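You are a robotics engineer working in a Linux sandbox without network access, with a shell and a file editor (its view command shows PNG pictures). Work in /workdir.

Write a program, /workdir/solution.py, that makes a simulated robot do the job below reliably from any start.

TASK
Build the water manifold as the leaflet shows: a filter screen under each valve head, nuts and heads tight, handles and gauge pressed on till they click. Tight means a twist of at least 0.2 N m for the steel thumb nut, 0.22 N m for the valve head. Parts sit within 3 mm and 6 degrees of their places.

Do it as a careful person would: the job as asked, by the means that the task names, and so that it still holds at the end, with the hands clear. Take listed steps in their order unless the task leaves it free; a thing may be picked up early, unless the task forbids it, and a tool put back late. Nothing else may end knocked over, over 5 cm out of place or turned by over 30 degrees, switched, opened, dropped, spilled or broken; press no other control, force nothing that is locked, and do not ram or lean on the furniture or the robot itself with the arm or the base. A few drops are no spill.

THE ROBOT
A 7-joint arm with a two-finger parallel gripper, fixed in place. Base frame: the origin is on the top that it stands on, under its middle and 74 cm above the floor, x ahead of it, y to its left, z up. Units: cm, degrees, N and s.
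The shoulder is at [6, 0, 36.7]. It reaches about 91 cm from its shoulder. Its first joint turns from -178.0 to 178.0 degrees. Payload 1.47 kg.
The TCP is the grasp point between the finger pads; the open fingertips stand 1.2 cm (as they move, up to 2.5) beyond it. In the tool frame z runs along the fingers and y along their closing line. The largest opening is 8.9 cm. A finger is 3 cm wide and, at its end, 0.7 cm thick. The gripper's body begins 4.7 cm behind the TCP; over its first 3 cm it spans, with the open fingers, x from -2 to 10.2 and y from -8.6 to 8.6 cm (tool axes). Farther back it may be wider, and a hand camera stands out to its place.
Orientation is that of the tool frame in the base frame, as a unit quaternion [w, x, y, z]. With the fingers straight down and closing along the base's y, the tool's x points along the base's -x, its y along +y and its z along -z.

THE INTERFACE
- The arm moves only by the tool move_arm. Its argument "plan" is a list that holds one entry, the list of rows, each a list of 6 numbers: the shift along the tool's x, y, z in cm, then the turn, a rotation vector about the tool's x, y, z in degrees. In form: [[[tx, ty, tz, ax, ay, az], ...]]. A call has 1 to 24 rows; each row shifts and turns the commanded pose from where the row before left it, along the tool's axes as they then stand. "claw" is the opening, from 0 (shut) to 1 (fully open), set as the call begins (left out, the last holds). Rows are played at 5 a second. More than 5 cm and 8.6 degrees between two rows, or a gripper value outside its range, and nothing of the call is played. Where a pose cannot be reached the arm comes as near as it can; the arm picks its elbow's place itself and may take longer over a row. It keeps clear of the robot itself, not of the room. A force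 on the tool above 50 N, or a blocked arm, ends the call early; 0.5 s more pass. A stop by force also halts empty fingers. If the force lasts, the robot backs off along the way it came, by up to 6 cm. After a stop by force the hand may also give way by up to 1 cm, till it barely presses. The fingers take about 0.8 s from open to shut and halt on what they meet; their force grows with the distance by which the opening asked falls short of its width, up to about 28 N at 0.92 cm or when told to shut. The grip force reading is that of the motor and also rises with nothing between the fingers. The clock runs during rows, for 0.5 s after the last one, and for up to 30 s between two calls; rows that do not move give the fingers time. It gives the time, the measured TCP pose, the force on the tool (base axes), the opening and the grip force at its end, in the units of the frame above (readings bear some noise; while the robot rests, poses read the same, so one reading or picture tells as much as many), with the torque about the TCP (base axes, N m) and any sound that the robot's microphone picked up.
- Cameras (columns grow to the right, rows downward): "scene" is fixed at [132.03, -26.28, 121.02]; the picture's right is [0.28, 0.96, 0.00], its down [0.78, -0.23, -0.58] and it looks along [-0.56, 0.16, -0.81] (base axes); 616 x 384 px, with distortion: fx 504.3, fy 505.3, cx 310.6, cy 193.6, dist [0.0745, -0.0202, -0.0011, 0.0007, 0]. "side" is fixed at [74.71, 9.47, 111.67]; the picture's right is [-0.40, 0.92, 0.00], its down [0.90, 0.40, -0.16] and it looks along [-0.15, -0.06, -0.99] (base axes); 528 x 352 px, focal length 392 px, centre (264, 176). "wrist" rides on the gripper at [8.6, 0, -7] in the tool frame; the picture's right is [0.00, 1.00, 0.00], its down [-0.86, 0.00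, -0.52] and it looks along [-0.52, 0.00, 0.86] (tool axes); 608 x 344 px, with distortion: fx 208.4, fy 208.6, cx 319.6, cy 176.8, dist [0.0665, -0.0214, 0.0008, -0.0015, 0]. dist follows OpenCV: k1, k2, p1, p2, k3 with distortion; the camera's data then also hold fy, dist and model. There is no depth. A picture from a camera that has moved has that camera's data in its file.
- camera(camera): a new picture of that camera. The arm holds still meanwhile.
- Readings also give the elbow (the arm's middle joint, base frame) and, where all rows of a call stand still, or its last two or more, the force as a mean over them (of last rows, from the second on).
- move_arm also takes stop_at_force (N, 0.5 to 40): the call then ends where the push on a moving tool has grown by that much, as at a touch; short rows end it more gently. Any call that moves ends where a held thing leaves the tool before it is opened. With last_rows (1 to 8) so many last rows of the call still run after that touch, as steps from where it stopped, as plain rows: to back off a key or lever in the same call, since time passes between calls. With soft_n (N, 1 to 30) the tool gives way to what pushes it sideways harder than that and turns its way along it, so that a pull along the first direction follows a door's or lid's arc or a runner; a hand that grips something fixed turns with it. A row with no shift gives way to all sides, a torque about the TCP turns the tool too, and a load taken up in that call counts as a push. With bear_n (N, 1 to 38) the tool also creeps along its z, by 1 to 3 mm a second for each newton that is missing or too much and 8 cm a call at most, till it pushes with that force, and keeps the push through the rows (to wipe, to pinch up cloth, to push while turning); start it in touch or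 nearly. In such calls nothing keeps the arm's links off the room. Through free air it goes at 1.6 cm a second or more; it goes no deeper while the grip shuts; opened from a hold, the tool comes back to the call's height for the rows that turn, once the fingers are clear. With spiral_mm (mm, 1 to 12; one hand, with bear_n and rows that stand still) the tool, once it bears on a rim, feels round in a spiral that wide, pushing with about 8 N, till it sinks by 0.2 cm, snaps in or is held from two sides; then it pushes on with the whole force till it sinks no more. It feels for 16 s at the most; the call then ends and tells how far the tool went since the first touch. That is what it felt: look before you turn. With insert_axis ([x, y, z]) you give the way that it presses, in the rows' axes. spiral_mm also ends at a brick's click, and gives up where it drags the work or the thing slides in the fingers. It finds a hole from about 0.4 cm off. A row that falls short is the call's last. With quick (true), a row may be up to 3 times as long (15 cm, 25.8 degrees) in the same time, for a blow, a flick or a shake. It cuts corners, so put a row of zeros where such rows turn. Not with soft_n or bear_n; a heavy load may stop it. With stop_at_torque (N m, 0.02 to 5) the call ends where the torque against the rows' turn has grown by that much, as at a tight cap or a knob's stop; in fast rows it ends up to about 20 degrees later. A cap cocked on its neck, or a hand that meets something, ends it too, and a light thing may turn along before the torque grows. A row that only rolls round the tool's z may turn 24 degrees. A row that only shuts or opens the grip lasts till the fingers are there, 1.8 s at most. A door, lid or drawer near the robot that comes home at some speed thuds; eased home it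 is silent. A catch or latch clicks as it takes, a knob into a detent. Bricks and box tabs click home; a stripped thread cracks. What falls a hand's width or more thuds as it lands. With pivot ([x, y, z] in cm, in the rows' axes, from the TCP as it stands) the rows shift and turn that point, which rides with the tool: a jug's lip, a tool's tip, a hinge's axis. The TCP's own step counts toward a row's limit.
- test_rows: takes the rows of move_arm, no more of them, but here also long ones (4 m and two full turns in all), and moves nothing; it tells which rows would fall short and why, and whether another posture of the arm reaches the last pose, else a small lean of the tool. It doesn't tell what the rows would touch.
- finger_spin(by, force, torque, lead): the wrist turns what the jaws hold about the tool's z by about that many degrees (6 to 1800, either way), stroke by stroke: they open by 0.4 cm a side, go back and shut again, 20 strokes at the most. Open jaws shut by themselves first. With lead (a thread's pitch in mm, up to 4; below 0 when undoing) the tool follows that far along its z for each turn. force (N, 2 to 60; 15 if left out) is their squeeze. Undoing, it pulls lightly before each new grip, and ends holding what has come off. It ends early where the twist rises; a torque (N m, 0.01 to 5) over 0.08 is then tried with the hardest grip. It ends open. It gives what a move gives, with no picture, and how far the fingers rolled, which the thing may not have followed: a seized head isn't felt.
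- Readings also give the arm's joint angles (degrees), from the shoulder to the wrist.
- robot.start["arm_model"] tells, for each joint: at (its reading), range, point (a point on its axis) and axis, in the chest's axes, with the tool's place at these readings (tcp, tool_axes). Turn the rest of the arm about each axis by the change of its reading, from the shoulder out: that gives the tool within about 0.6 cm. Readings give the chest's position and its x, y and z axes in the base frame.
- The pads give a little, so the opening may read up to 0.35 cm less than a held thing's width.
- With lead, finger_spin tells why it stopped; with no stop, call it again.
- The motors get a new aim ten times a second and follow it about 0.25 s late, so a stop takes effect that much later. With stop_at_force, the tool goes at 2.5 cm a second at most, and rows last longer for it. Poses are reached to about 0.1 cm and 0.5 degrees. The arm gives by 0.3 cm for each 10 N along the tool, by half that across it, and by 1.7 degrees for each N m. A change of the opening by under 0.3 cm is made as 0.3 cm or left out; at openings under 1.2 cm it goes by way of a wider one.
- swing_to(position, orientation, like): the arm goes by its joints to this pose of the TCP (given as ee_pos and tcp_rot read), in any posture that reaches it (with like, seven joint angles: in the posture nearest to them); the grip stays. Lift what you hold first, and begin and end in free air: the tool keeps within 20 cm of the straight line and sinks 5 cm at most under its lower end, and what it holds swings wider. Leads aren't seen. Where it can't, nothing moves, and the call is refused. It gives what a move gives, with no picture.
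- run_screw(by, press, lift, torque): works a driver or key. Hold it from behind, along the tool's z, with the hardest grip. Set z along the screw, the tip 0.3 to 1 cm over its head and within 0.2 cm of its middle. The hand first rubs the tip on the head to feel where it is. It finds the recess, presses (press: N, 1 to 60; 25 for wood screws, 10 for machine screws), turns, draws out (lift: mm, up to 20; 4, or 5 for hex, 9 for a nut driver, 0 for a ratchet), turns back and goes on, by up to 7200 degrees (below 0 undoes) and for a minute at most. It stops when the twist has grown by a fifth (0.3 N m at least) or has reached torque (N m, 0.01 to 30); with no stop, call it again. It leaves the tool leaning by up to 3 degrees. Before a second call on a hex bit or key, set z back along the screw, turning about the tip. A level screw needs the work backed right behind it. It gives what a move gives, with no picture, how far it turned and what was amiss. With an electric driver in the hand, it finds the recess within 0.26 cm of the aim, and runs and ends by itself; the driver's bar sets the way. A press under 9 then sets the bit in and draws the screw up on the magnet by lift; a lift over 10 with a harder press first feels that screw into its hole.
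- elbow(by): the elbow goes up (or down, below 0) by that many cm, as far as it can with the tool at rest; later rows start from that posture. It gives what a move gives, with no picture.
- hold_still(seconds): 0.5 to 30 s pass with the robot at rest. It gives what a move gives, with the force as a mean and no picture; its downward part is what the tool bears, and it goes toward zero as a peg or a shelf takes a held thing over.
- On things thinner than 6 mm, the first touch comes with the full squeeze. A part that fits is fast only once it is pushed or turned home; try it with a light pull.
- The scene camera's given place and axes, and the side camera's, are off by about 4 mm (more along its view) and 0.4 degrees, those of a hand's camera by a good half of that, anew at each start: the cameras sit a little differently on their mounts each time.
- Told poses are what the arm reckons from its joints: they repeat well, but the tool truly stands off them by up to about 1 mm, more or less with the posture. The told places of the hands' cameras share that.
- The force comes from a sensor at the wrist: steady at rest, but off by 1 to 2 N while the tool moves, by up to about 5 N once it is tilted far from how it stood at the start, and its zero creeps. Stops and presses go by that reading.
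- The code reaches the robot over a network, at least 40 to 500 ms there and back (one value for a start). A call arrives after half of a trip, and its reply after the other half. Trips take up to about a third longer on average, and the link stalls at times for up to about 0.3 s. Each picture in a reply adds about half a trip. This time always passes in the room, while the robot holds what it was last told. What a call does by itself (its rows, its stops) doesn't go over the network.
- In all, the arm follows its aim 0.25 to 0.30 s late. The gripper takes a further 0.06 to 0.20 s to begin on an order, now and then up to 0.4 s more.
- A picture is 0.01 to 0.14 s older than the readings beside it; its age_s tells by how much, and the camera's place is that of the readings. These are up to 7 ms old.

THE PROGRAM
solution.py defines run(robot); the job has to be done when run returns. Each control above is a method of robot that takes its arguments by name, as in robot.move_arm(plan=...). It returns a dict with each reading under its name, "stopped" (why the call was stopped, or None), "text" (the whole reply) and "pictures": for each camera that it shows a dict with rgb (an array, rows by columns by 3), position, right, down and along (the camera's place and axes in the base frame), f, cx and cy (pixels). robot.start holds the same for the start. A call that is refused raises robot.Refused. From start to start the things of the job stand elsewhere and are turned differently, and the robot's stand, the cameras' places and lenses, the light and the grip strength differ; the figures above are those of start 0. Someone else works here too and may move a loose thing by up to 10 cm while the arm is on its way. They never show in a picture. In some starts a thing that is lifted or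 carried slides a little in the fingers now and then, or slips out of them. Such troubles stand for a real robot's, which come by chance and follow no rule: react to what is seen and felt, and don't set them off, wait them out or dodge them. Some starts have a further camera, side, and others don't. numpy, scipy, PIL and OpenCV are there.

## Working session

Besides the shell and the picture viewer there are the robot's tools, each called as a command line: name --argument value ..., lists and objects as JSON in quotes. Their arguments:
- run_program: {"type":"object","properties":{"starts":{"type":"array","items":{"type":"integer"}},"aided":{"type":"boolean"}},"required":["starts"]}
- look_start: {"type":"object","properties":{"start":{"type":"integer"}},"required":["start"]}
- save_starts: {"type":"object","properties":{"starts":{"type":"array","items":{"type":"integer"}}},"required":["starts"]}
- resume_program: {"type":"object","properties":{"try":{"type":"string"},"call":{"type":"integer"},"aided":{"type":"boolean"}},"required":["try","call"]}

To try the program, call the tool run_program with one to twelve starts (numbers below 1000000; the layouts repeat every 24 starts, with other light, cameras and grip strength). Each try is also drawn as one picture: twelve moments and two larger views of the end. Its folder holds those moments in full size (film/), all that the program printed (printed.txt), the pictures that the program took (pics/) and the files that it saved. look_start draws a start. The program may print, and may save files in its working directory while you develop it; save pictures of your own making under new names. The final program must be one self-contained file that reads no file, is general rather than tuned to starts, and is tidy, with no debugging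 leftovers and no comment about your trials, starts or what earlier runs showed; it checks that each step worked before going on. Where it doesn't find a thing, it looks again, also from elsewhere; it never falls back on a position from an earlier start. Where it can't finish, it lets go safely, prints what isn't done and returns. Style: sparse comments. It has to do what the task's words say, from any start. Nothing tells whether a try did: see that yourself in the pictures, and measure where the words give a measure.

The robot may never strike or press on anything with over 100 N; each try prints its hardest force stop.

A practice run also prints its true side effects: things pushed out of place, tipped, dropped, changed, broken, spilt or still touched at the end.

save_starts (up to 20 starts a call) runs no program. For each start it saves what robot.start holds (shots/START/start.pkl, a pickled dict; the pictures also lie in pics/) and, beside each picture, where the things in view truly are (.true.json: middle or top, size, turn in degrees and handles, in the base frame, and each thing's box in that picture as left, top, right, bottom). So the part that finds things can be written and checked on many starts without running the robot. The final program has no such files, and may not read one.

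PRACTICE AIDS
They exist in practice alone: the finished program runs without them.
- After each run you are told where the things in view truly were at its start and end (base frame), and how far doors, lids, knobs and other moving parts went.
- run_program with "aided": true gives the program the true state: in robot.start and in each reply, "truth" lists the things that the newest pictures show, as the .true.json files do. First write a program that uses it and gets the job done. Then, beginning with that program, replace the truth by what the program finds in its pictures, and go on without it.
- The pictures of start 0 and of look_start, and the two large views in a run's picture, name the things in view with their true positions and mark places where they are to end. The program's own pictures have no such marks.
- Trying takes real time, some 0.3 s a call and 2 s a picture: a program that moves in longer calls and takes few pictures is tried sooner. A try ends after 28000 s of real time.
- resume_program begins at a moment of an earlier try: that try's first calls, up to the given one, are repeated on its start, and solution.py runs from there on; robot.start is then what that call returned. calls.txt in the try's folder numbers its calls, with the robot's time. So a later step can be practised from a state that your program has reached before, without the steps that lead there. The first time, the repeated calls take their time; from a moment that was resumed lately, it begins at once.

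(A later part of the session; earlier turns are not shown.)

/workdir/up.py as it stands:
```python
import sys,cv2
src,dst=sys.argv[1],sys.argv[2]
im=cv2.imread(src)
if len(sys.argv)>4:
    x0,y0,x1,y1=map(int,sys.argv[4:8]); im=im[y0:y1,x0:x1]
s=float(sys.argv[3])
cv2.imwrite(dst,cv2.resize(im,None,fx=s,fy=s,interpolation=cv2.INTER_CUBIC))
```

View /workdir/tmp/m0.png

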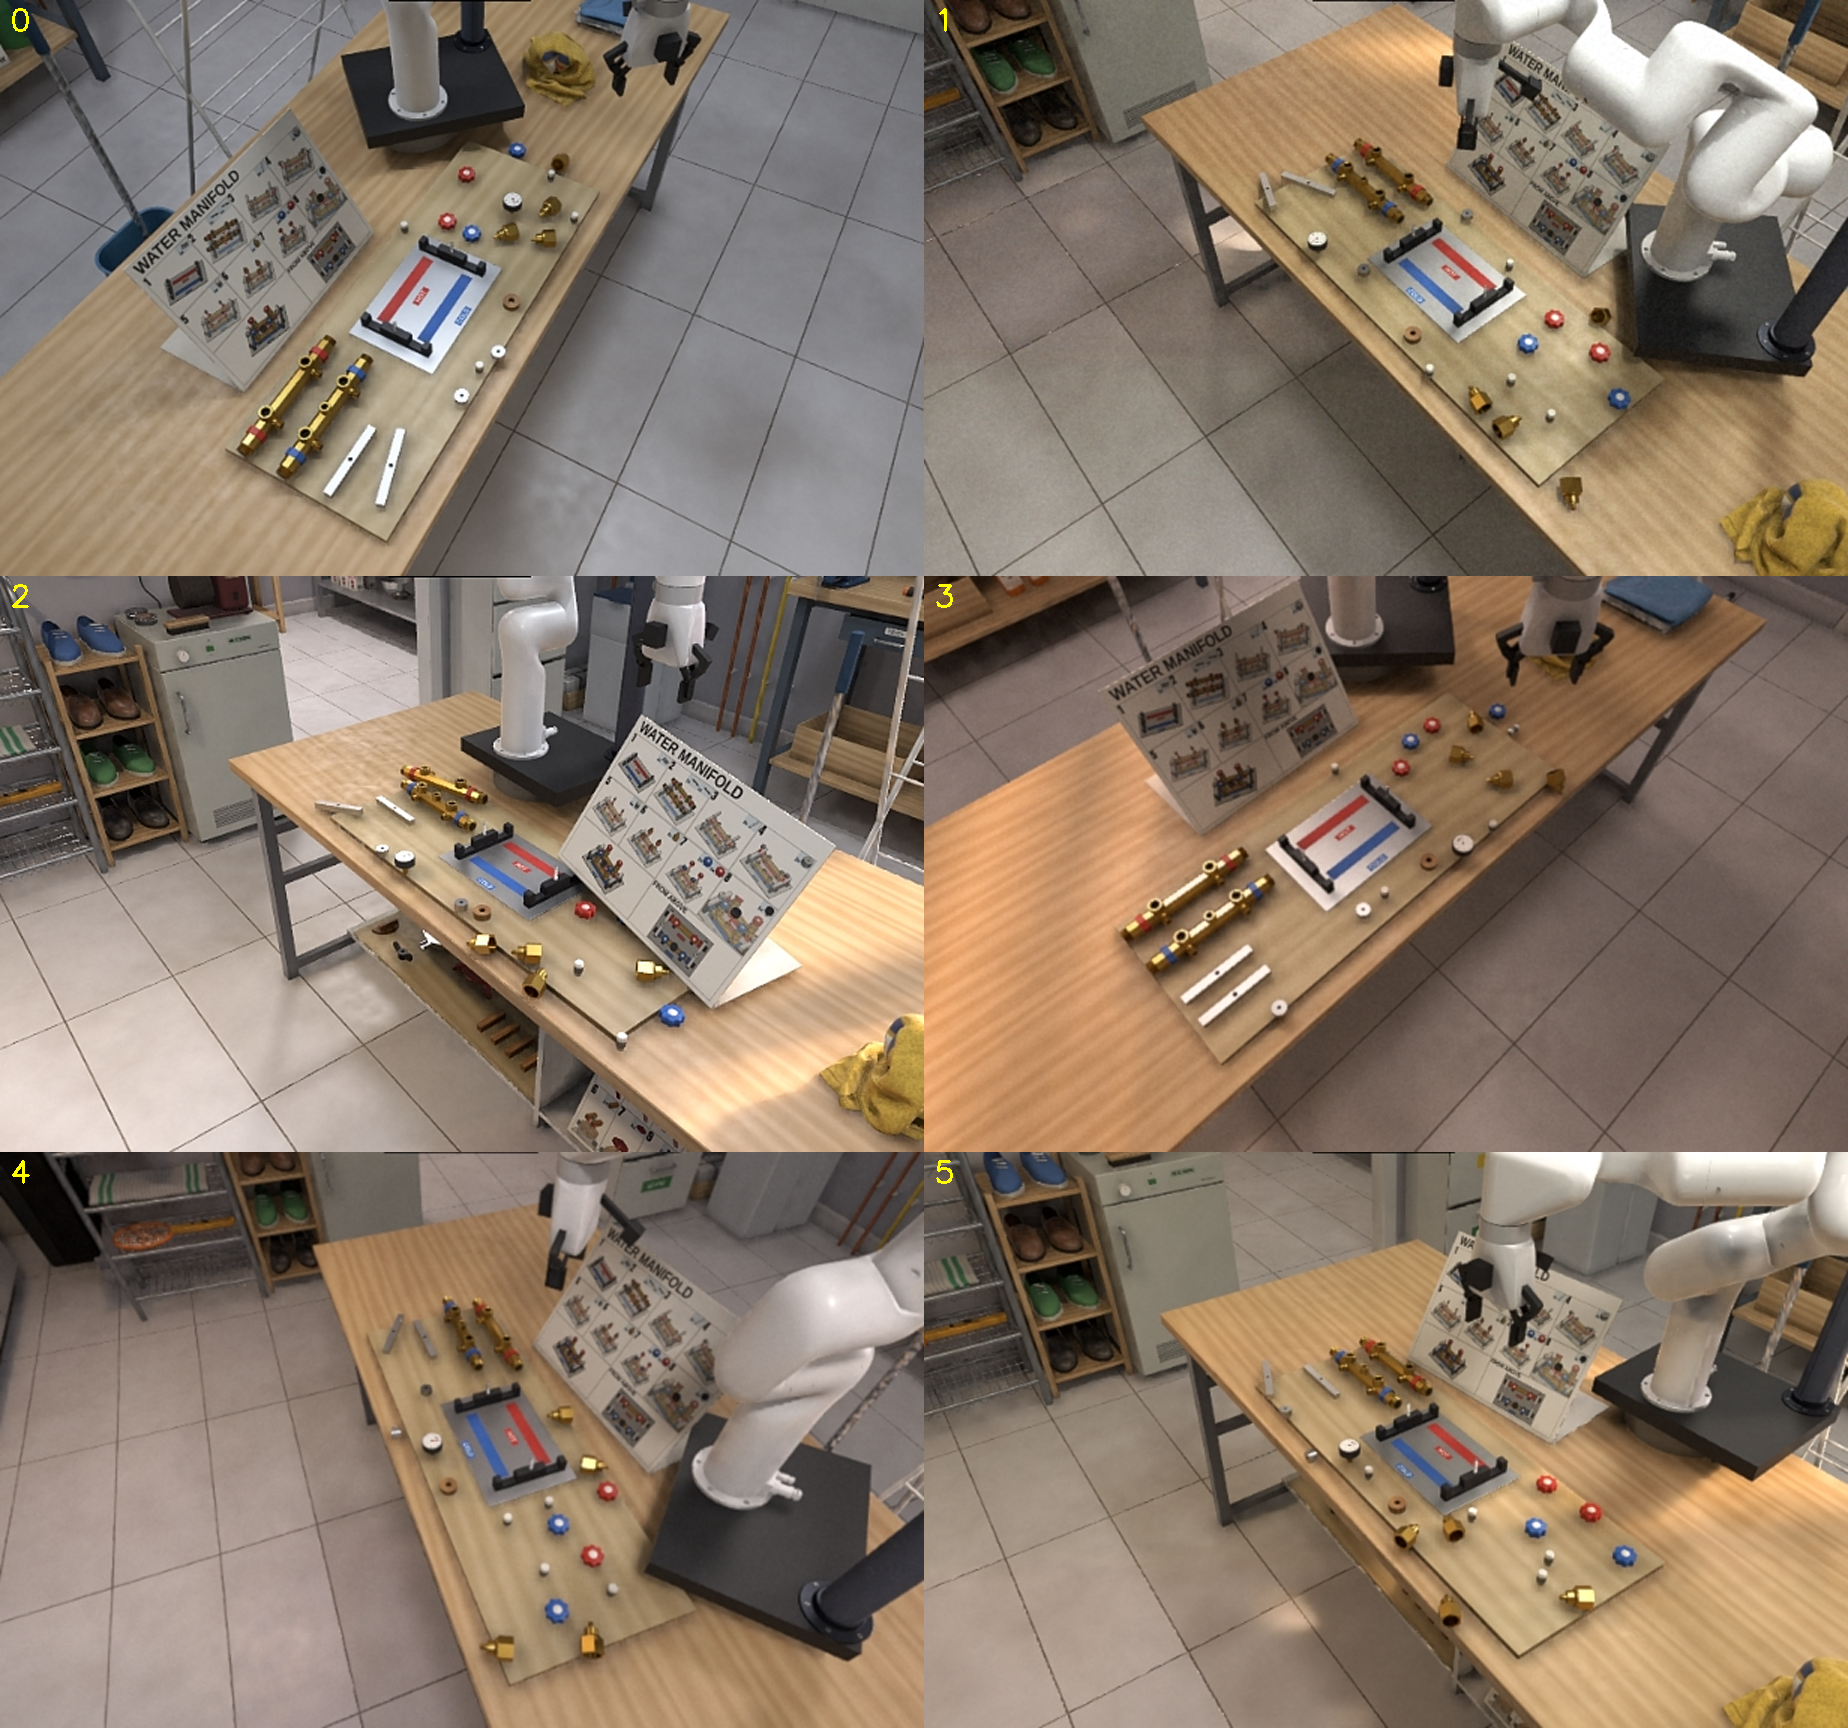

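View /workdir/tmp/m1.png

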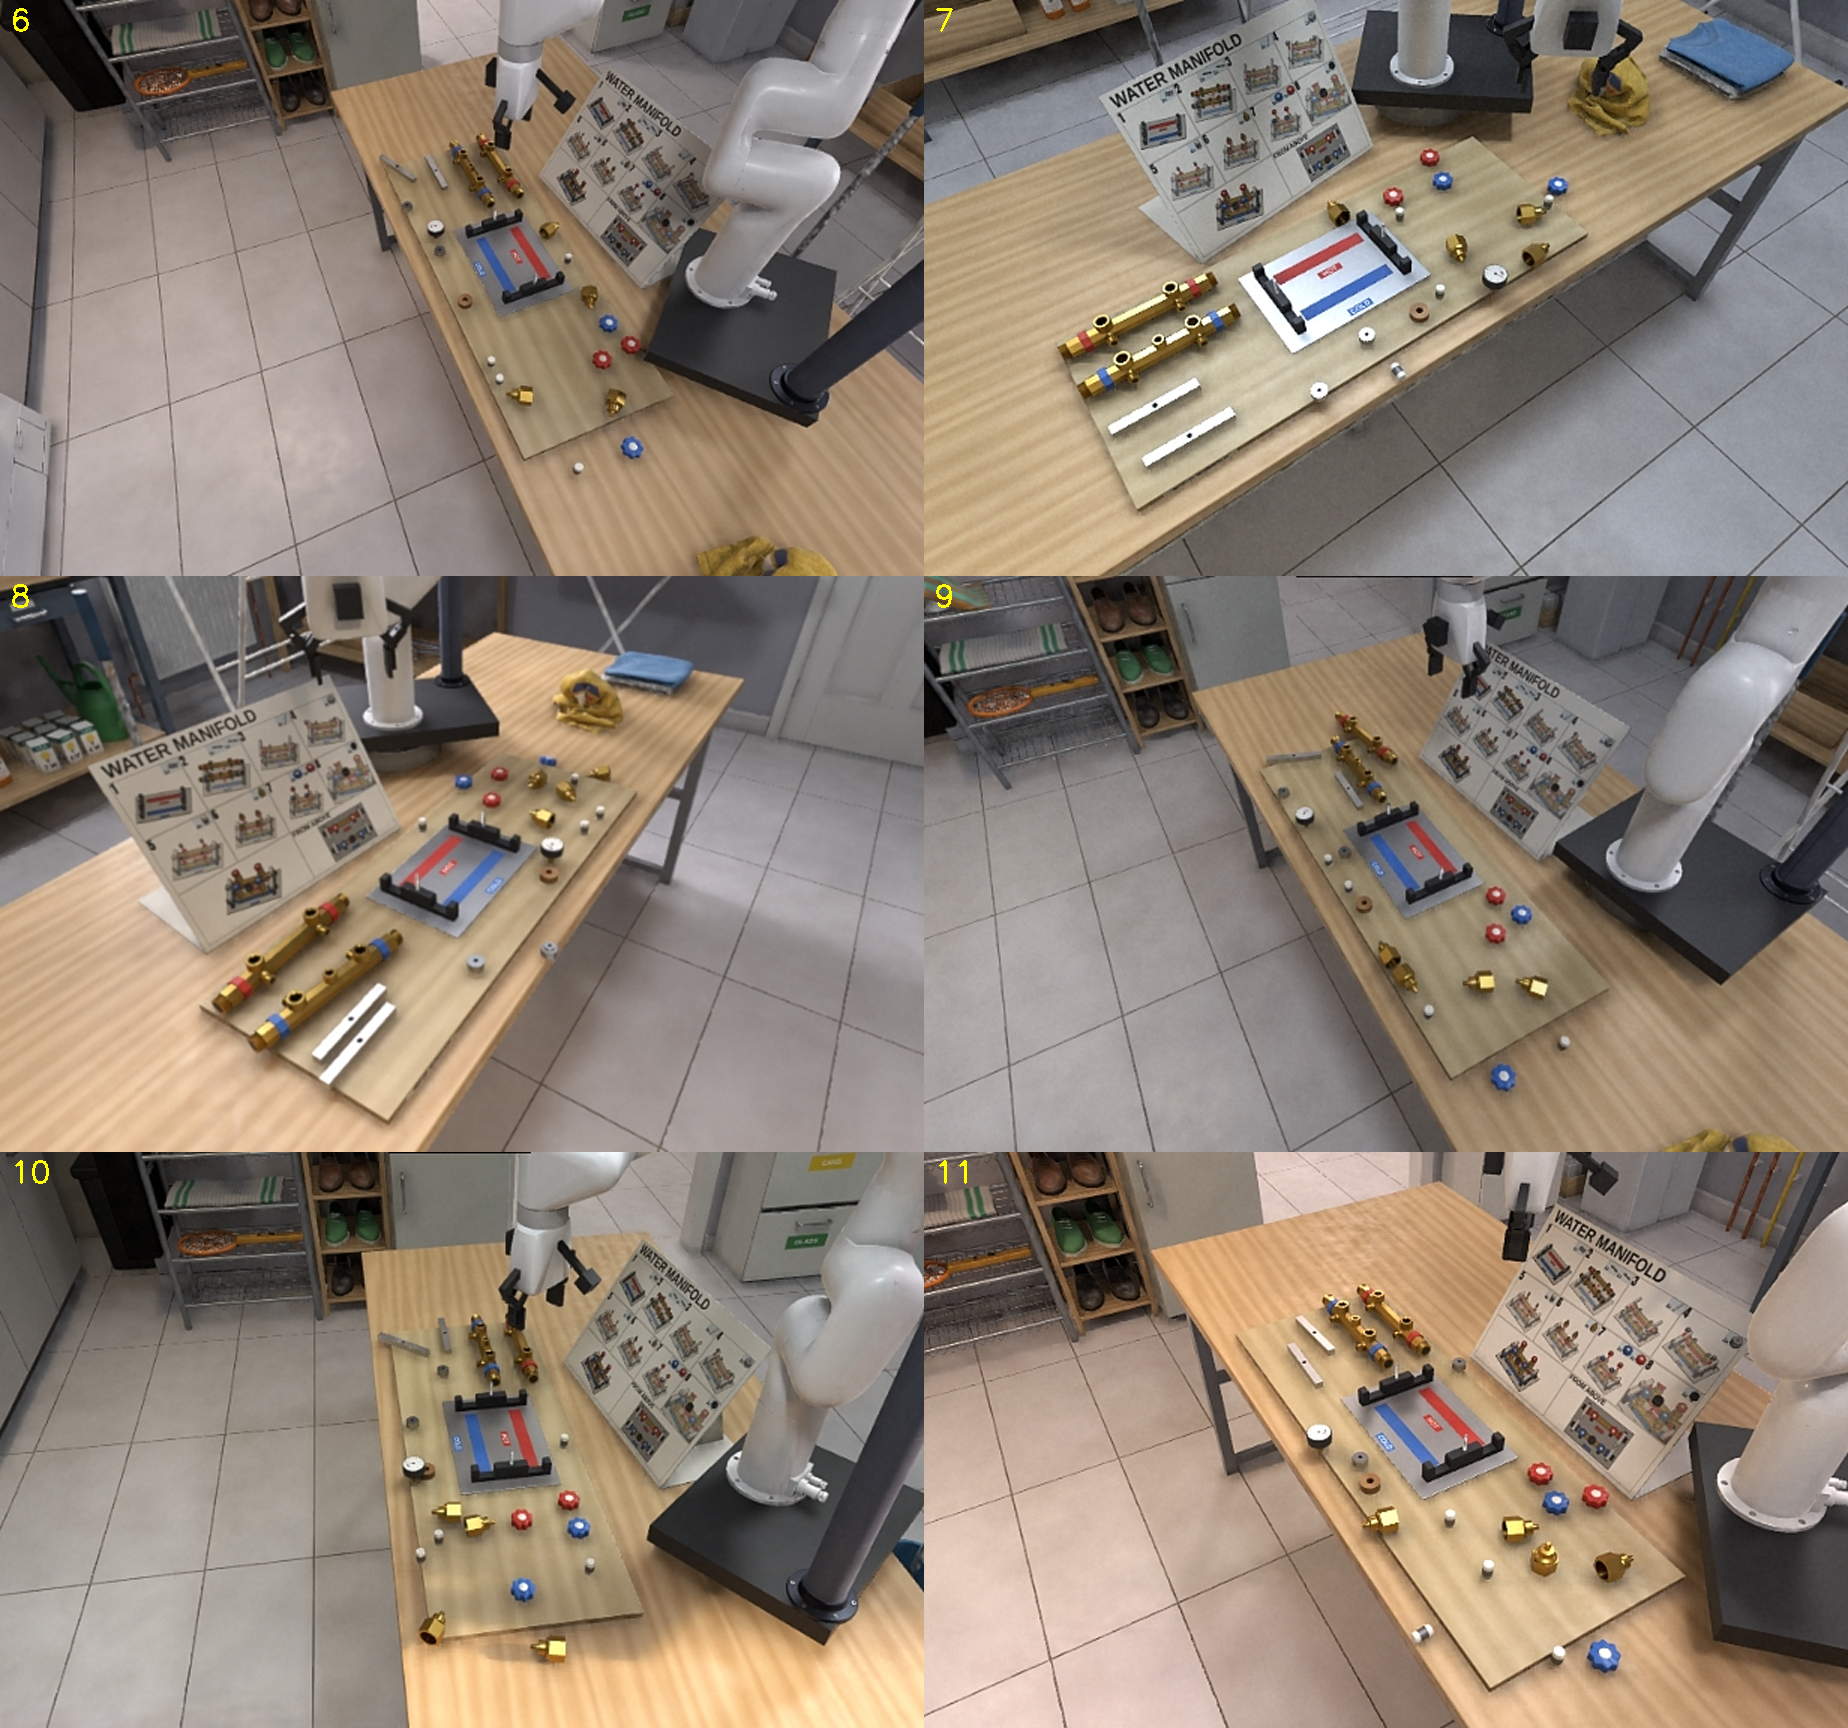

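```bash
cd /workdir; python3 - <<'E'
import cv2, numpy as np
for k in range(2,4):
    ims=[]
    for s in range(6*k,6*k+6):
        im=cv2.imread(f'shots/{s}/pics/000_scene.png')
        im=cv2.resize(im,(924,576),interpolation=cv2.INTER_CUBIC)
        cv2.putText(im,str(s),(10,30),0,1,(0,255,255),2)
        ims.append(im)
    cv2.imwrite(f'tmp/m{k}.png',np.vstack([np.hstack(ims[i:i+2]) for i in (0,2,4)]))
E
```

```text
(no output)
```

View /workdir/tmp/m2.png

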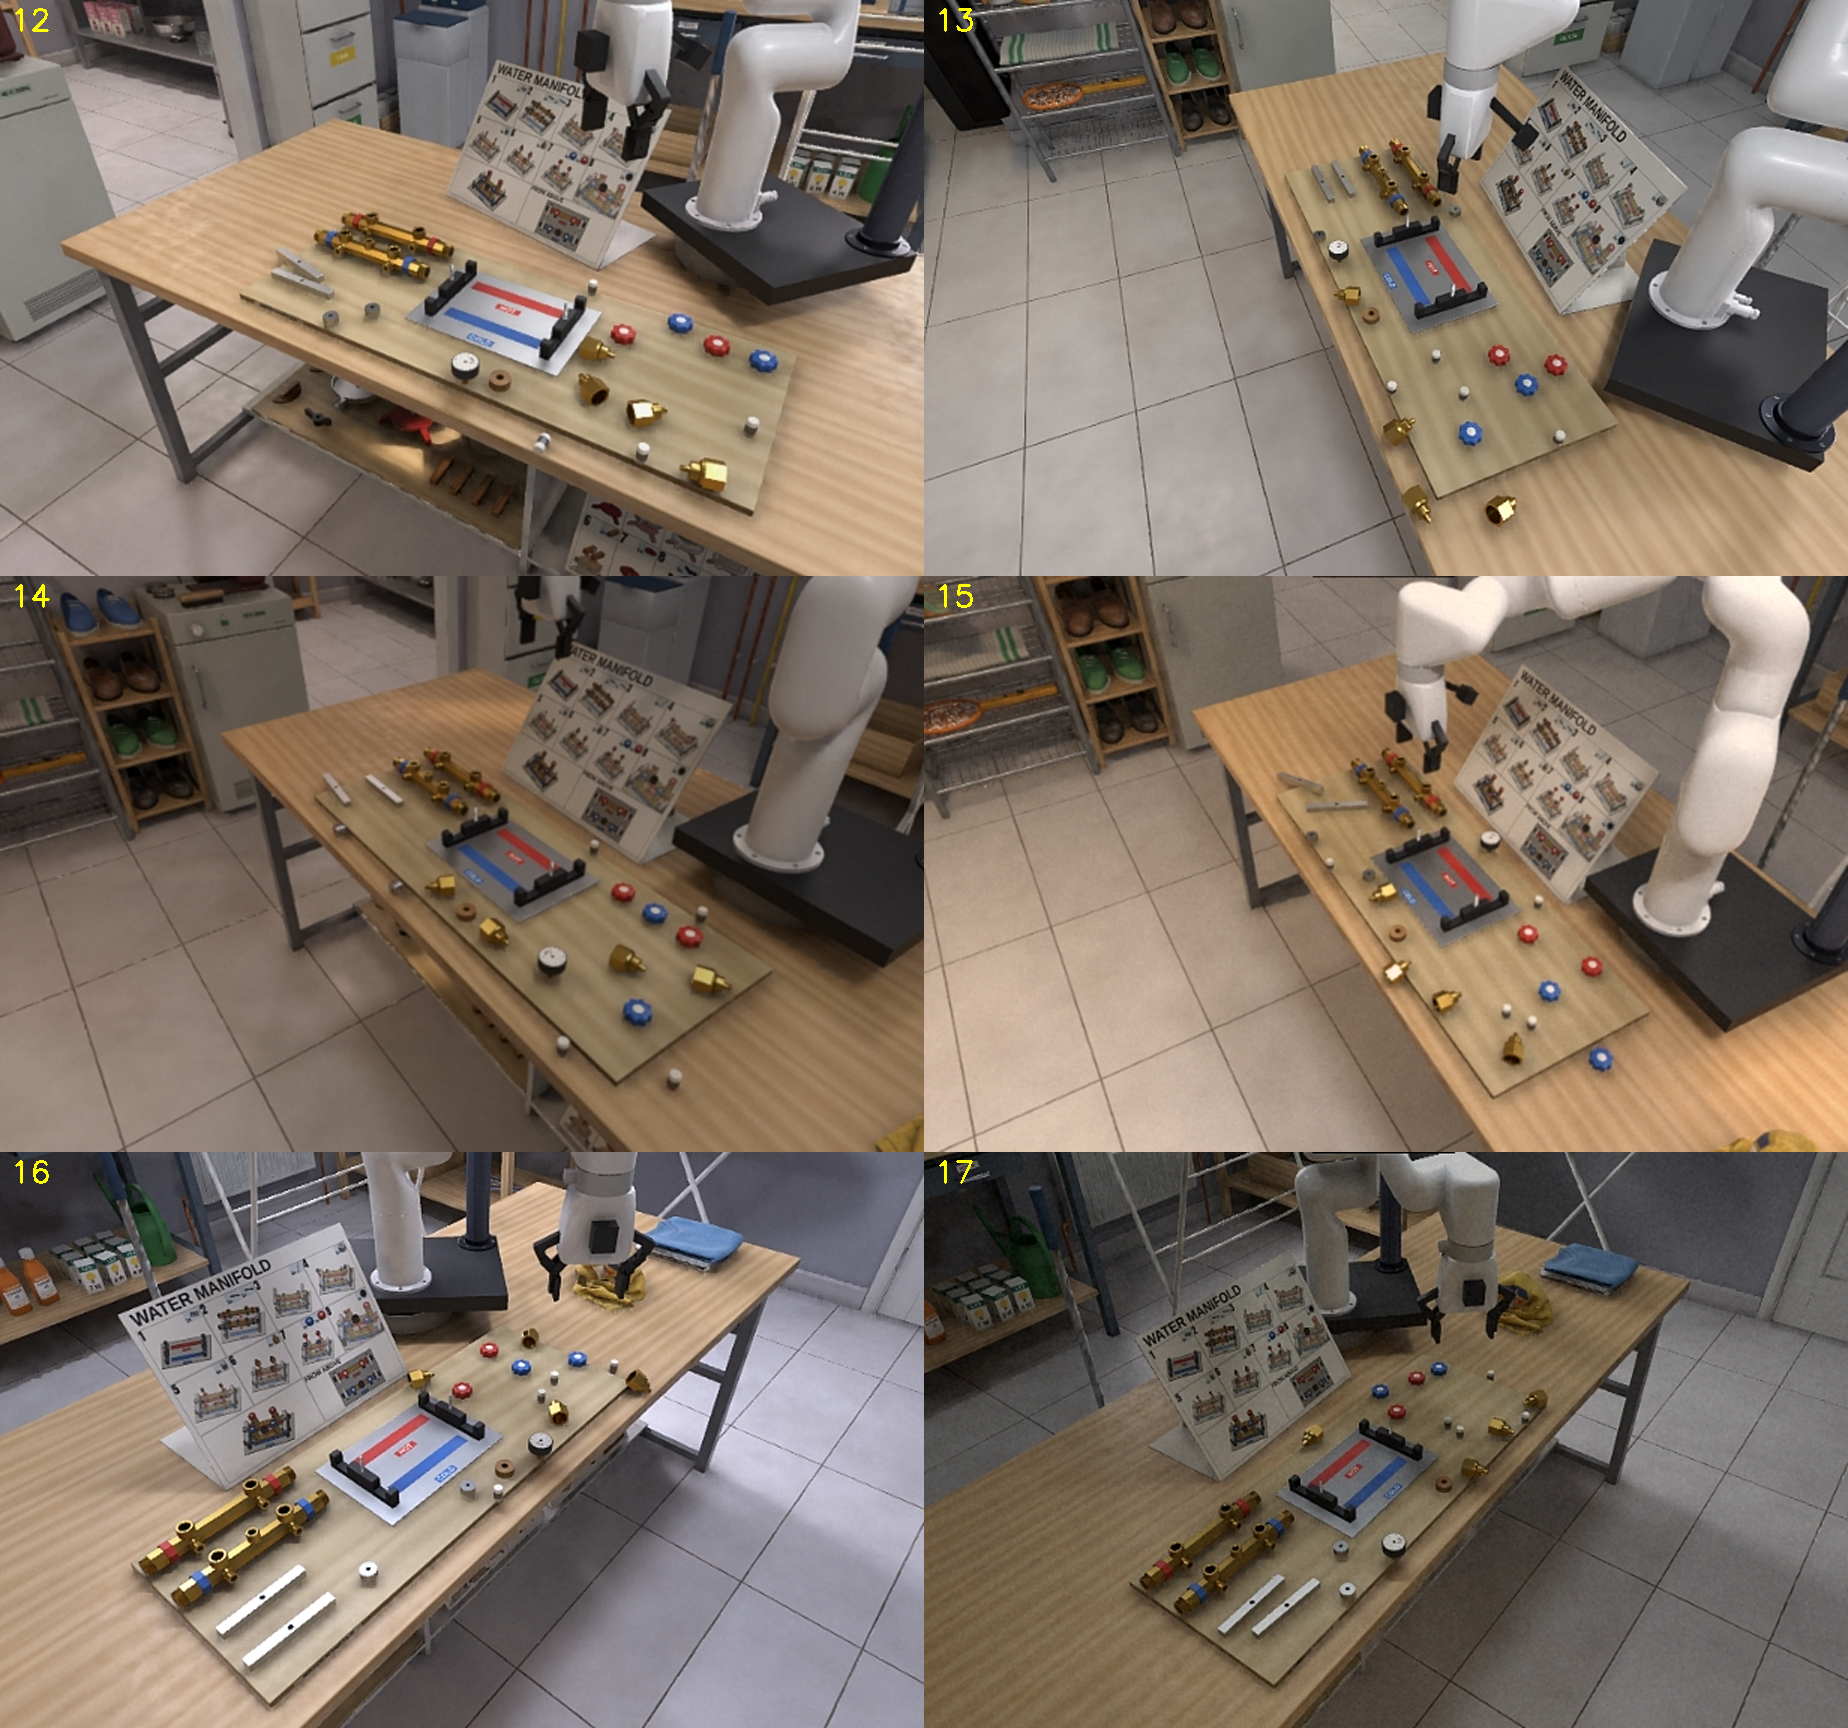

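View /workdir/tmp/m3.png

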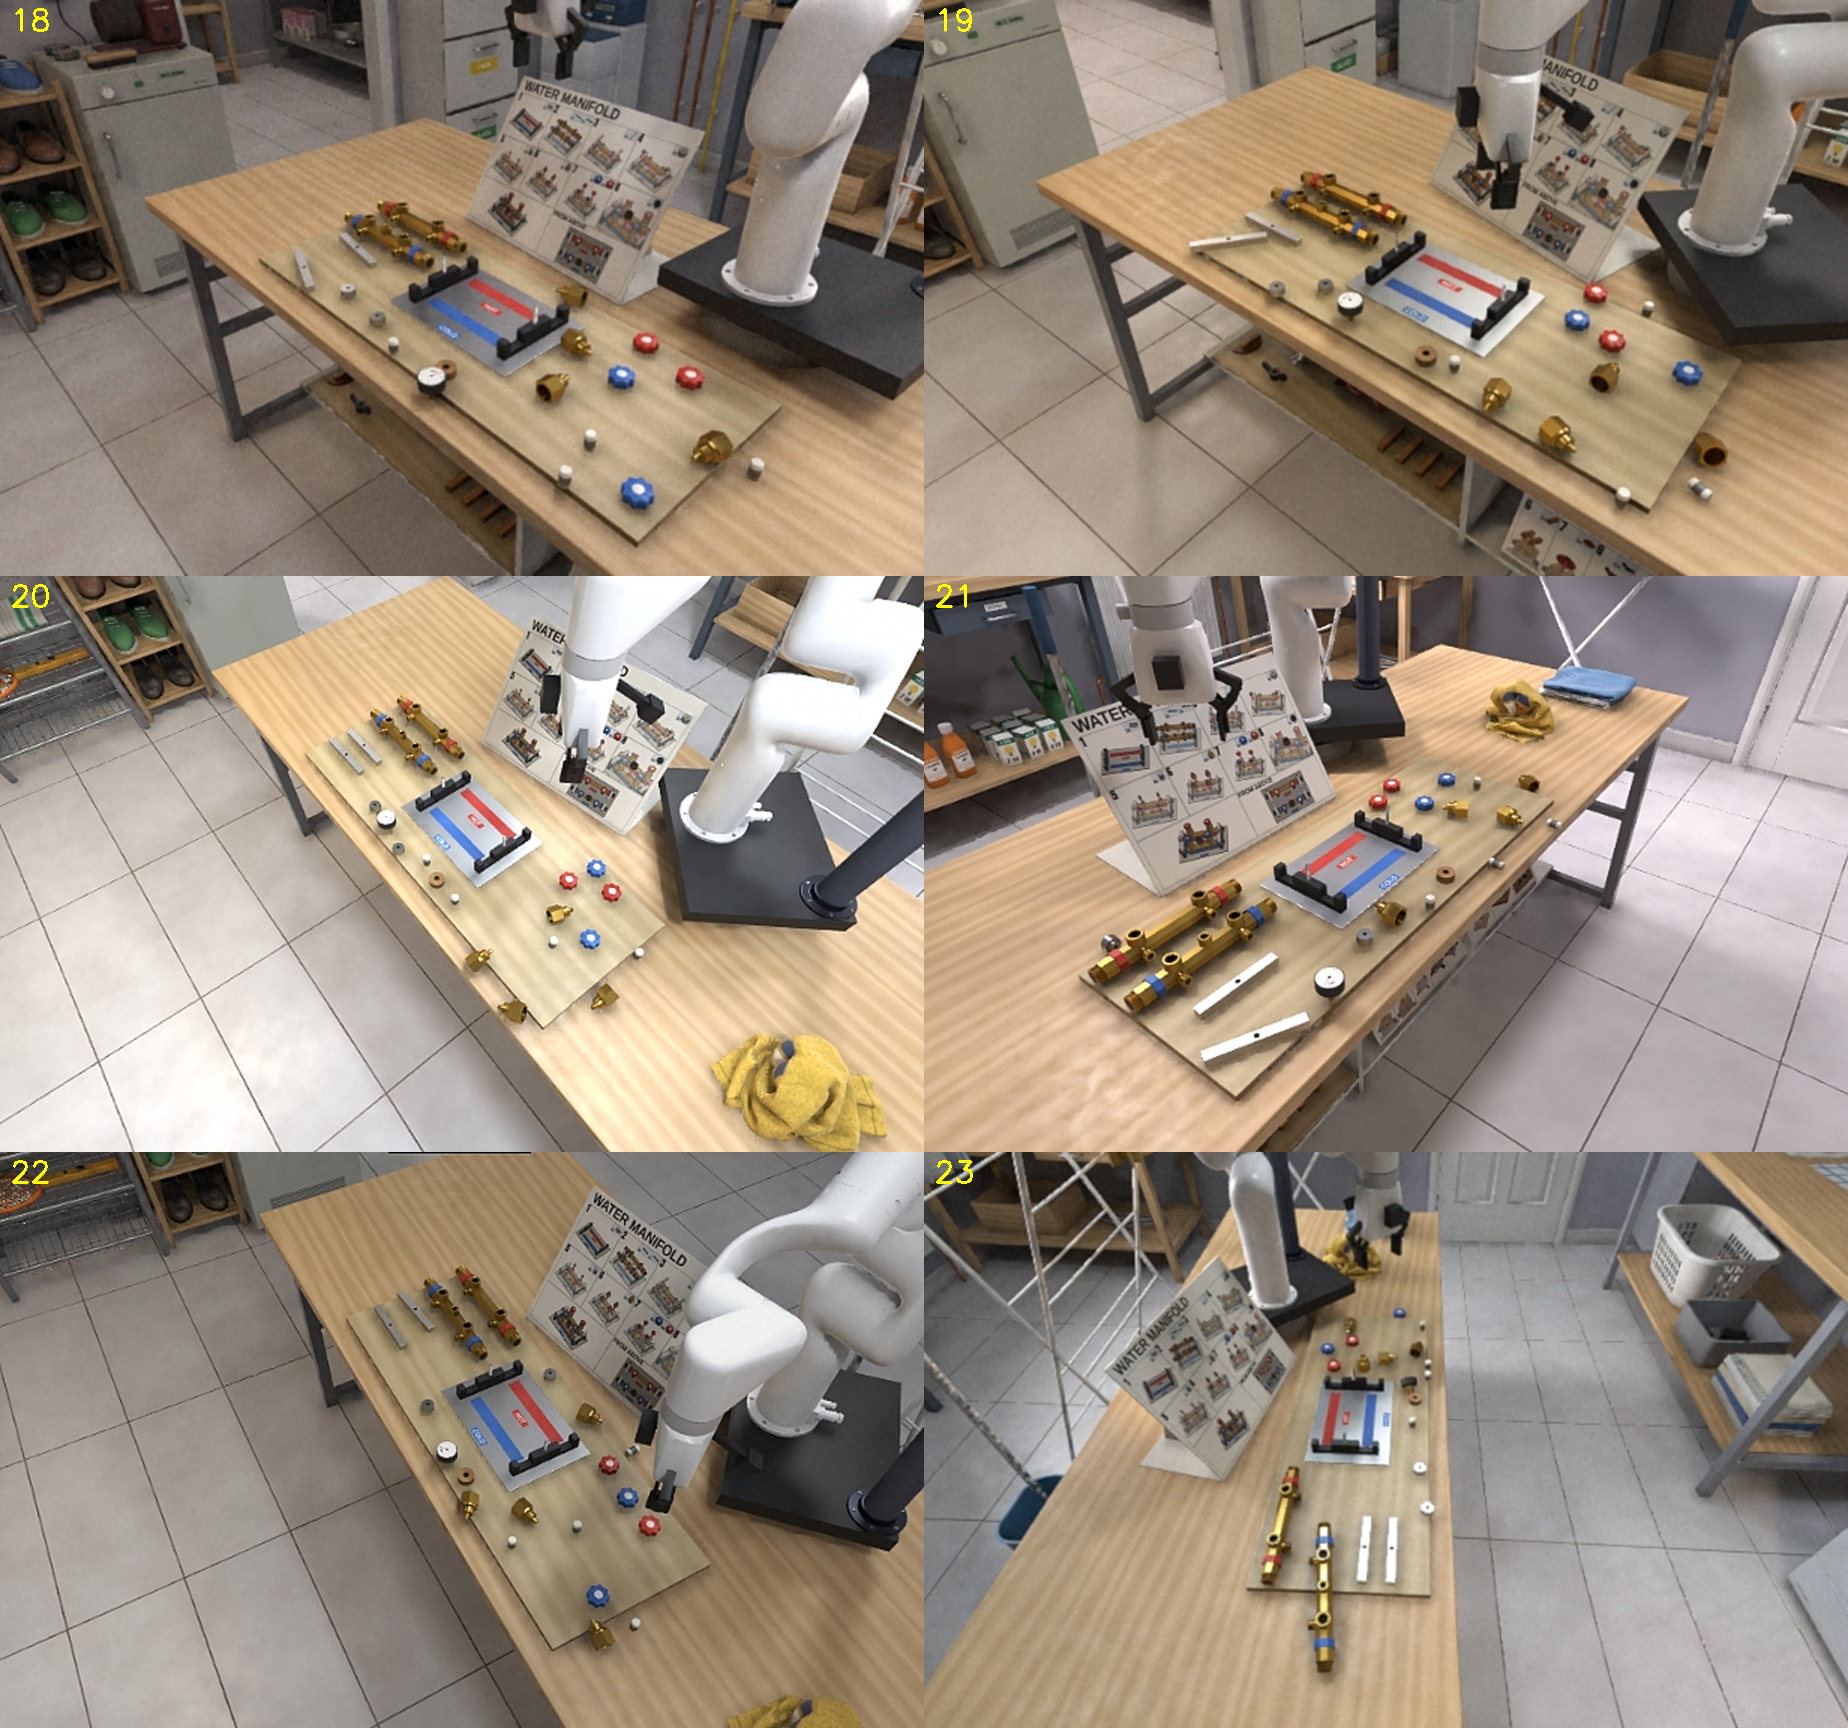

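```bash
cd /workdir
cat > geo.py <<'E'
import numpy as np, cv2, pickle, json
def cam_of(p):
    R=np.array([p['right'],p['down'],p['along']],float)
    K=np.array([[p['f'],0,p['cx']],[0,p.get('fy',p['f']),p['cy']],[0,0,1.]])
    return np.array(p['position'],float),R,K,np.array(p.get('dist',np.zeros(5)),float)
def ray(p,uv):
    c,R,K,d=cam_of(p)
    n=cv2.undistortPoints(np.array(uv,float).reshape(-1,1,2),K,d).reshape(-1,2)
    v=np.c_[n,np.ones(len(n))]@R
    return c,v/np.linalg.norm(v,axis=1,keepdims=True)
def onz(p,uv,z):
    c,v=ray(p,uv); return c+v*((z-c[2])/v[:,2])[:,None]
def proj(p,X):
    c,R,K,d=cam_of(p)
    Y=(np.array(X,float).reshape(-1,3)-c)@R.T
    return cv2.projectPoints(Y,np.zeros(3),np.zeros(3),K,d)[0].reshape(-1,2)
def tri(obs):
    A=np.zeros((3,3));b=np.zeros(3)
    for p,uv in obs:
        c,v=ray(p,uv);v=v[0];M=np.eye(3)-np.outer(v,v);A+=M;b+=M@c
    return np.linalg.solve(A,b)
def start(s): return pickle.load(open(f'/workdir/shots/{s}/start.pkl','rb'))
E
python3 - <<'E'
from geo import *
d=start(0);sc=d['pictures']['scene'];sd=d['pictures']['side']
print(onz(sc,[(163,260.5),(249,155)],0))
print(tri([(sc,(82.5,179)),(sd,(40+37/4,97/4))]))
print(tri([(sc,(163,260.5)),(sd,(40+285/4,467/4))]))
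print(tri([(sc,(249,155)),(sd,(40+815/4,277/4))]))
print('mat',onz(sc,[(70+322/4,50+997/4),(70+752/4,50+1240/4),(70+1318/4,50+315/4),(70+968/4,50+178/4)],1.2))
for s in range(24):
    d=start(s); print(s,d['ee_pos'],d['tcp_rot'],d['joint angles'],list(d['pictures']),d['pictures']['wrist']['f'],d['pictures']['wrist']['rgb'].shape,d['pictures']['scene']['rgb'].shape,d['pictures']['side']['rgb'].shape, d['pictures']['side']['position'].round(0),d['chest position'])
E
```

```text
[[ 59.28603337 -46.4044264    0.        ]
 [ 29.68844854 -16.6866486    0.        ]]
[ 49.15876007 -56.93944334  26.69869072]
[ 60.04219775 -46.05671524   0.95253826]
[ 30.9395476  -16.53886134   1.15027621]
mat [[ 70.13599184 -50.39638782   1.2       ]
 [ 92.57105446 -27.75757873   1.2       ]
 [ 33.44409856  31.76062962   1.2       ]
 [ 10.67292802   9.24372518   1.2       ]]
0 [37.39, 34.18, 32.06] [0.0, 0.0, 1.0, 0.0] [41.5, -0.6, 5.9, 118.7, 0.1, 61.9, -132.7] ['scene', 'wrist', 'side'] 208.4 (344, 608, 3) (384, 616, 3) (352, 528, 3) [ 75.   9. 112.] [0.01, 0.0, 36.72]
1 [46.23, -2.74, 33.57] [0.0, -0.001, 1.0, 0.0] [83.4, 61.3, -114.3, 124.3, 53.1, 91.5, 132.2] ['scene', 'wrist', 'side'] 208.4 (344, 608, 3) (384, 616, 3) (352, 528, 3) [ 73.  30. 114.] [0.02, -0.01, 36.68]
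2 [4.11, 37.06, 35.18] [0.0, -0.001, 1.0, 0.0] [86.0, -20.1, 6.2, 132.8, 2.3, 67.2, -89.2] ['scene', 'wrist', 'side'] 208.4 (344, 608, 3) (384, 616, 3) (352, 528, 3) [  1.  34. 149.] [0.01, 0.01, 36.68]
3 [43.24, 31.29, 30.03] [0.0, 0.002, 1.0, 0.0] [31.6, 4.7, 8.7, 115.9, -0.9, 59.5, -139.2] ['scene', 'wrist', 'side'] 208.4 (344, 608, 3) (384, 616, 3) (352, 528, 3) [ 60.  -6. 113.] [-0.0, 0.01, 36.69]
4 [42.91, -11.79, 32.07] [0.0, -0.001, 1.0, 0.0] [-49.7, -17.6, 29.6, 133.6, 9.7, 62.1, 154.1] ['scene', 'wrist', 'side'] 208.4 (344, 608, 3) (384, 616, 3) (352, 528, 3) [ 98.  21. 137.] [0.03, 0.0, 36.7]
5 [44.58, -12.52, 33.18] [0.0, -0.001, 1.0, 0.0] [-106.1, -52.1, 67.4, 125.3, 47.1, 83.8, 123.1] ['scene', 'wrist', 'side'] 208.4 (344, 608, 3) (384, 616, 3) (352, 528, 3) [ 77. -22. 112.] [-0.01, -0.0, 36.72]
6 [52.48, -1.09, 30.42] [0.0, 0.0, 1.0, 0.0] [-83.9, 34.4, 94.8, 118.0, -36.9, 69.7, -153.6] ['scene', 'wrist', 'side'] 208.4 (344, 608, 3) (384, 616, 3) (352, 528, 3) [ 86.  34. 147.] [0.0, 0.0, 36.7]
7 [41.72, 20.06, 33.79] [0.0, 0.0, 1.0, 0.0] [59.3, -13.4, -27.9, 127.6, -6.9, 64.5, -144.9] ['scene', 'wrist', 'side'] 208.4 (344, 608, 3) (384, 616, 3) (352, 528, 3) [ 89.  10. 143.] [-0.01, 0.01, 36.7]
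8 [45.13, -10.12, 36.01] [-0.001, 0.0, 1.0, -0.001] [-99.9, -47.6, 64.4, 122.5, 41.8, 84.7, 130.0] ['scene', 'wrist', 'side'] 208.4 (344, 608, 3) (384, 616, 3) (352, 528, 3) [ 58.  13. 113.] [0.01, 0.0, 36.7]
9 [16.57, -42.75, 30.49] [-0.001, 0.0, 1.0, 0.0] [-78.1, -4.1, 2.1, 125.4, 0.1, 58.7, 103.9] ['scene', 'wrist', 'side'] 208.4 (344, 608, 3) (384, 616, 3) (352, 528, 3) [ 58. -32. 117.] [-0.02, 0.0, 36.7]
10 [44.39, 13.14, 31.6] [0.0, 0.0, 1.0, 0.0] [35.4, -11.8, -15.6, 131.0, -3.6, 60.5, -158.0] ['scene', 'wrist', 'side'] 208.4 (344, 608, 3) (384, 616, 3) (352, 528, 3) [ 79.  61. 140.] [0.0, 0.0, 36.68]
11 [42.86, -17.38, 33.95] [0.0, 0.001, 1.0, 0.0] [-60.5, -14.7, 32.6, 127.7, 8.6, 65.0, 147.6] ['scene', 'wrist', 'side'] 208.4 (344, 608, 3) (384, 616, 3) (352, 528, 3) [ 86.   5. 111.] [0.0, -0.0, 36.7]
12 [41.55, 16.08, 35.83] [0.0, -0.001, 1.0, 0.0] [72.5, -22.9, -42.1, 128.1, -16.1, 70.0, -141.7] ['scene', 'wrist', 'side'] 208.4 (344, 608, 3) (384, 616, 3) (352, 528, 3) [ 85.  23. 144.] [0.0, 0.02, 36.7]
13 [45.6, 7.86, 28.98] [0.0, 0.0, 1.0, 0.0] [88.7, -33.1, -69.6, 132.1, -34.3, 65.1, -141.3] ['scene', 'wrist', 'side'] 208.4 (344, 608, 3) (384, 616, 3) (352, 528, 3) [ 77.  51. 143.] [-0.01, -0.0, 36.7]
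14 [15.85, -46.05, 31.72] [0.0, 0.0, 1.0, 0.0] [-77.5, 0.9, -0.4, 117.5, 0.0, 61.6, 102.1] ['scene', 'wrist', 'side'] 208.4 (344, 608, 3) (384, 616, 3) (352, 528, 3) [ 68.  -9. 112.] [-0.0, 0.01, 36.7]
15 [36.54, -36.03, 30.98] [0.0, 0.0, 1.0, 0.0] [-49.8, 1.5, 0.1, 118.1, 0.0, 60.4, 130.3] ['scene', 'wrist', 'side'] 208.4 (344, 608, 3) (384, 616, 3) (352, 528, 3) [ 78. -20. 148.] [-0.01, -0.02, 36.69]
16 [44.43, 29.61, 28.06] [0.0, 0.0, 1.0, 0.0] [24.6, 5.9, 13.4, 118.0, -1.7, 56.3, -141.2] ['scene', 'wrist', 'side'] 208.4 (344, 608, 3) (384, 616, 3) (352, 528, 3) [ 79.  24. 111.] [-0.01, -0.0, 36.69]
17 [49.14, 20.27, 26.58] [0.0, 0.0, 1.0, 0.0] [10.8, 5.5, 14.6, 121.2, -1.7, 53.5, -153.6] ['scene', 'wrist', 'side'] 208.4 (344, 608, 3) (384, 616, 3) (352, 528, 3) [104.  31. 138.] [0.0, 0.01, 36.69]
18 [14.61, -39.84, 35.14] [0.0, 0.0, 1.0, 0.0] [-82.9, -12.8, 4.8, 126.3, 1.1, 66.4, 101.3] ['scene', 'wrist', 'side'] 208.4 (344, 608, 3) (384, 616, 3) (352, 528, 3) [ 77. -19. 107.] [-0.01, 0.02, 36.69]
19 [45.05, 10.59, 27.66] [0.0, 0.0, 1.0, 0.0] [91.0, -28.6, -70.2, 133.6, -31.0, 60.8, -140.3] ['scene', 'wrist', 'side'] 208.4 (344, 608, 3) (384, 616, 3) (352, 528, 3) [ 88.  20. 148.] [-0.01, 0.01, 36.69]
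20 [38.4, 10.31, 36.05] [0.0, 0.0, 1.0, 0.0] [70.7, -38.2, -42.4, 135.4, -25.4, 76.2, -138.4] ['scene', 'wrist', 'side'] 208.4 (344, 608, 3) (384, 616, 3) (352, 528, 3) [ 71.  15. 113.] [-0.0, -0.0, 36.7]
21 [50.57, -17.01, 26.88] [0.0, 0.0, 1.0, 0.0] [-4.0, 5.4, -17.3, 120.9, 2.0, 54.0, 157.6] ['scene', 'wrist', 'side'] 208.4 (344, 608, 3) (384, 616, 3) (352, 528, 3) [ 70.  26. 113.] [0.0, -0.01, 36.71]
22 [24.67, 33.95, 27.98] [0.0, 0.0, 1.0, -0.001] [53.3, -12.4, 7.6, 138.1, 2.0, 54.3, -120.4] ['scene', 'wrist', 'side'] 208.4 (344, 608, 3) (384, 616, 3) (352, 528, 3) [ 67.  38. 112.] [-0.01, -0.01, 36.7]
23 [34.27, 13.42, 28.17] [0.001, -0.002, 1.0, -0.001] [57.7, -32.7, -30.3, 150.6, -18.5, 59.7, -139.1] ['scene', 'wrist', 'side'] 208.4 (344, 608, 3) (384, 616, 3) (352, 528, 3) [103.   9. 144.] [-0.01, 0.01, 36.69]
```

look_start --start 0

```text
t: 0.0
ee_pos: [37.39, 34.18, 32.06]
tcp_rot: [0.0, 0.0, 1.0, 0.0]
force: [0.0, 0.0, 0.0]
ft_torque: [0.0, 0.0, 0.0]
finger_gap: 8.87
grasp_force: 0.0
joint angles: [41.5, -0.6, 5.9, 118.7, 0.1, 61.9, -132.7]
elbow: [9.31, 3.69, 66.1]
chest position: [0.01, 0.0, 36.72]
chest axes: [[1.0, 0.0003, 0.0], [-0.0003, 1.0, 0.0], [0.0, 0.0, 1.0]]
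pictures: runs/003_start0/pics/000_scene.png, runs/003_start0/pics/000_wrist.png, runs/003_start0/pics/000_side.png
```

```bash
cd /workdir; cat > explib.py <<'E'
import numpy as np, cv2, pickle
from scipy.spatial.transform import Rotation as Rot
CAM_P=np.array([8.6,0,-7.]); CAM_R=np.array([[0,1,0],[-0.8562,0,-0.5166],[-0.5166,0,0.8562]])
def unit(v): v=np.array(v,float); return v/np.linalg.norm(v)
def q2R(q): return Rot.from_quat([q[1],q[2],q[3],q[0]]).as_matrix()
def R2q(R): q=Rot.from_matrix(R).as_quat(); return [q[3],q[0],q[1],q[2]]
def down(yaw):
    a=np.radians(yaw); x=np.array([np.cos(a),np.sin(a),0]); z=np.array([0,0,-1.]); return np.c_[x,np.cross(z,x),z]
def cam_pose(C,along,up):
    a=unit(along); r=unit(np.cross(a,up)); d=np.cross(a,r)
    R=np.c_[r,d,a]@CAM_R
    return np.array(C)-R@CAM_P,R
class Arm:
    def __init__(s,robot):
        s.r=robot; s.last=robot.start; s.p=np.array(s.last['ee_pos']); s.R=q2R(s.last['tcp_rot']); s.n=0; s.log=[]
    def take(s,o):
        s.last=o; s.p=np.array(o['ee_pos']); s.R=q2R(o['tcp_rot']); return o
    def rows(s,p,R,step=4.5,turn=8.,p0=None,R0=None):
        p0=s.p if p0 is None else p0; R0=s.R if R0 is None else R0
        rv=Rot.from_matrix(R0.T@R).as_rotvec()
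        n=int(max(1,np.ceil(np.linalg.norm(p-p0)/step),np.ceil(np.degrees(np.linalg.norm(rv))/turn)))
        out=[]
        for i in range(n):
            Ri=R0@Rot.from_rotvec(rv*i/n).as_matrix()
            out.append([float(v) for v in np.r_[Ri.T@(p-p0)/n,np.degrees(rv)/n]])
        return out
    def go(s,p,R=None,step=4.5,turn=8.,**k):
        p=np.array(p,float); R=s.R if R is None else R
        rows=s.rows(p,R,step,turn)
        for i in range(0,len(rows),24):
            o=s.take(s.r.move_arm(plan=[rows[i:i+24]],**k))
            if o['stopped']: break
        e=np.linalg.norm(s.p-p); a=np.degrees(Rot.from_matrix(s.R.T@R).magnitude())
        print('go',p.round(2),'err %.2f %.1f'%(e,a),o['stopped'],o['joint angles'],o['force'],o['finger_gap'],'t',o['t'],list(o.get('pictures',{})))
        return o
    def swing(s,p,R,like=None):
        k={} if like is None else {'like':list(like)}
        o=s.take(s.r.swing_to(position=[float(v) for v in p],orientation=[float(v) for v in R2q(R)],**k))
        print('swing',np.round(p,1),o['ee_pos'],o['joint angles'],o['stopped'],'t',o['t']); return o
    def claw(s,c,n=1):
        o=s.take(s.r.move_arm(plan=[[[0]*6]*n],claw=c)); print('claw',c,o['finger_gap'],o['grasp_force'],o['t']); return o
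    def shot(s,cam='wrist',name=None):
        o=s.r.camera(camera=cam); pic=o['pictures'][cam]
        name=name or 'v%02d'%s.n; s.n+=1
        pickle.dump(o,open(name+'.pkl','wb'))
        return pic
E
cat > e1.py <<'E'
def run(robot):
    A=Arm(robot)
    print(robot.start.get('truth'))
    n=unit([0.707*.86,0.707*.86,.51]); ex=unit([-29.1,29.6,0]); ey=np.cross(n,ex); O=np.array([60,-46.1,1.])
    print(ey)
    p,R=cam_pose(O+ex*21+ey*15+n*32,-n,[0,0,1])
    A.swing(p+[0,0,5],R)
    o=A.go(p,R); print(o['text'])
    A.shot()
    for u,v in [(30,23),(11,23),(11,14),(30,14),(31,8),(11,8)]:
        p,R=cam_pose(O+ex*u+ey*v+n*15.5,-n,[0,0,1])
        if p[2]<9: 
            d=unit(n+[0,0,.5]); p,R=cam_pose(O+ex*u+ey*v+d*17,-d,[0,0,1])
        A.go(p,R); A.shot()
E
cat explib.py e1.py > solution.py
```

```text
(no output)
```

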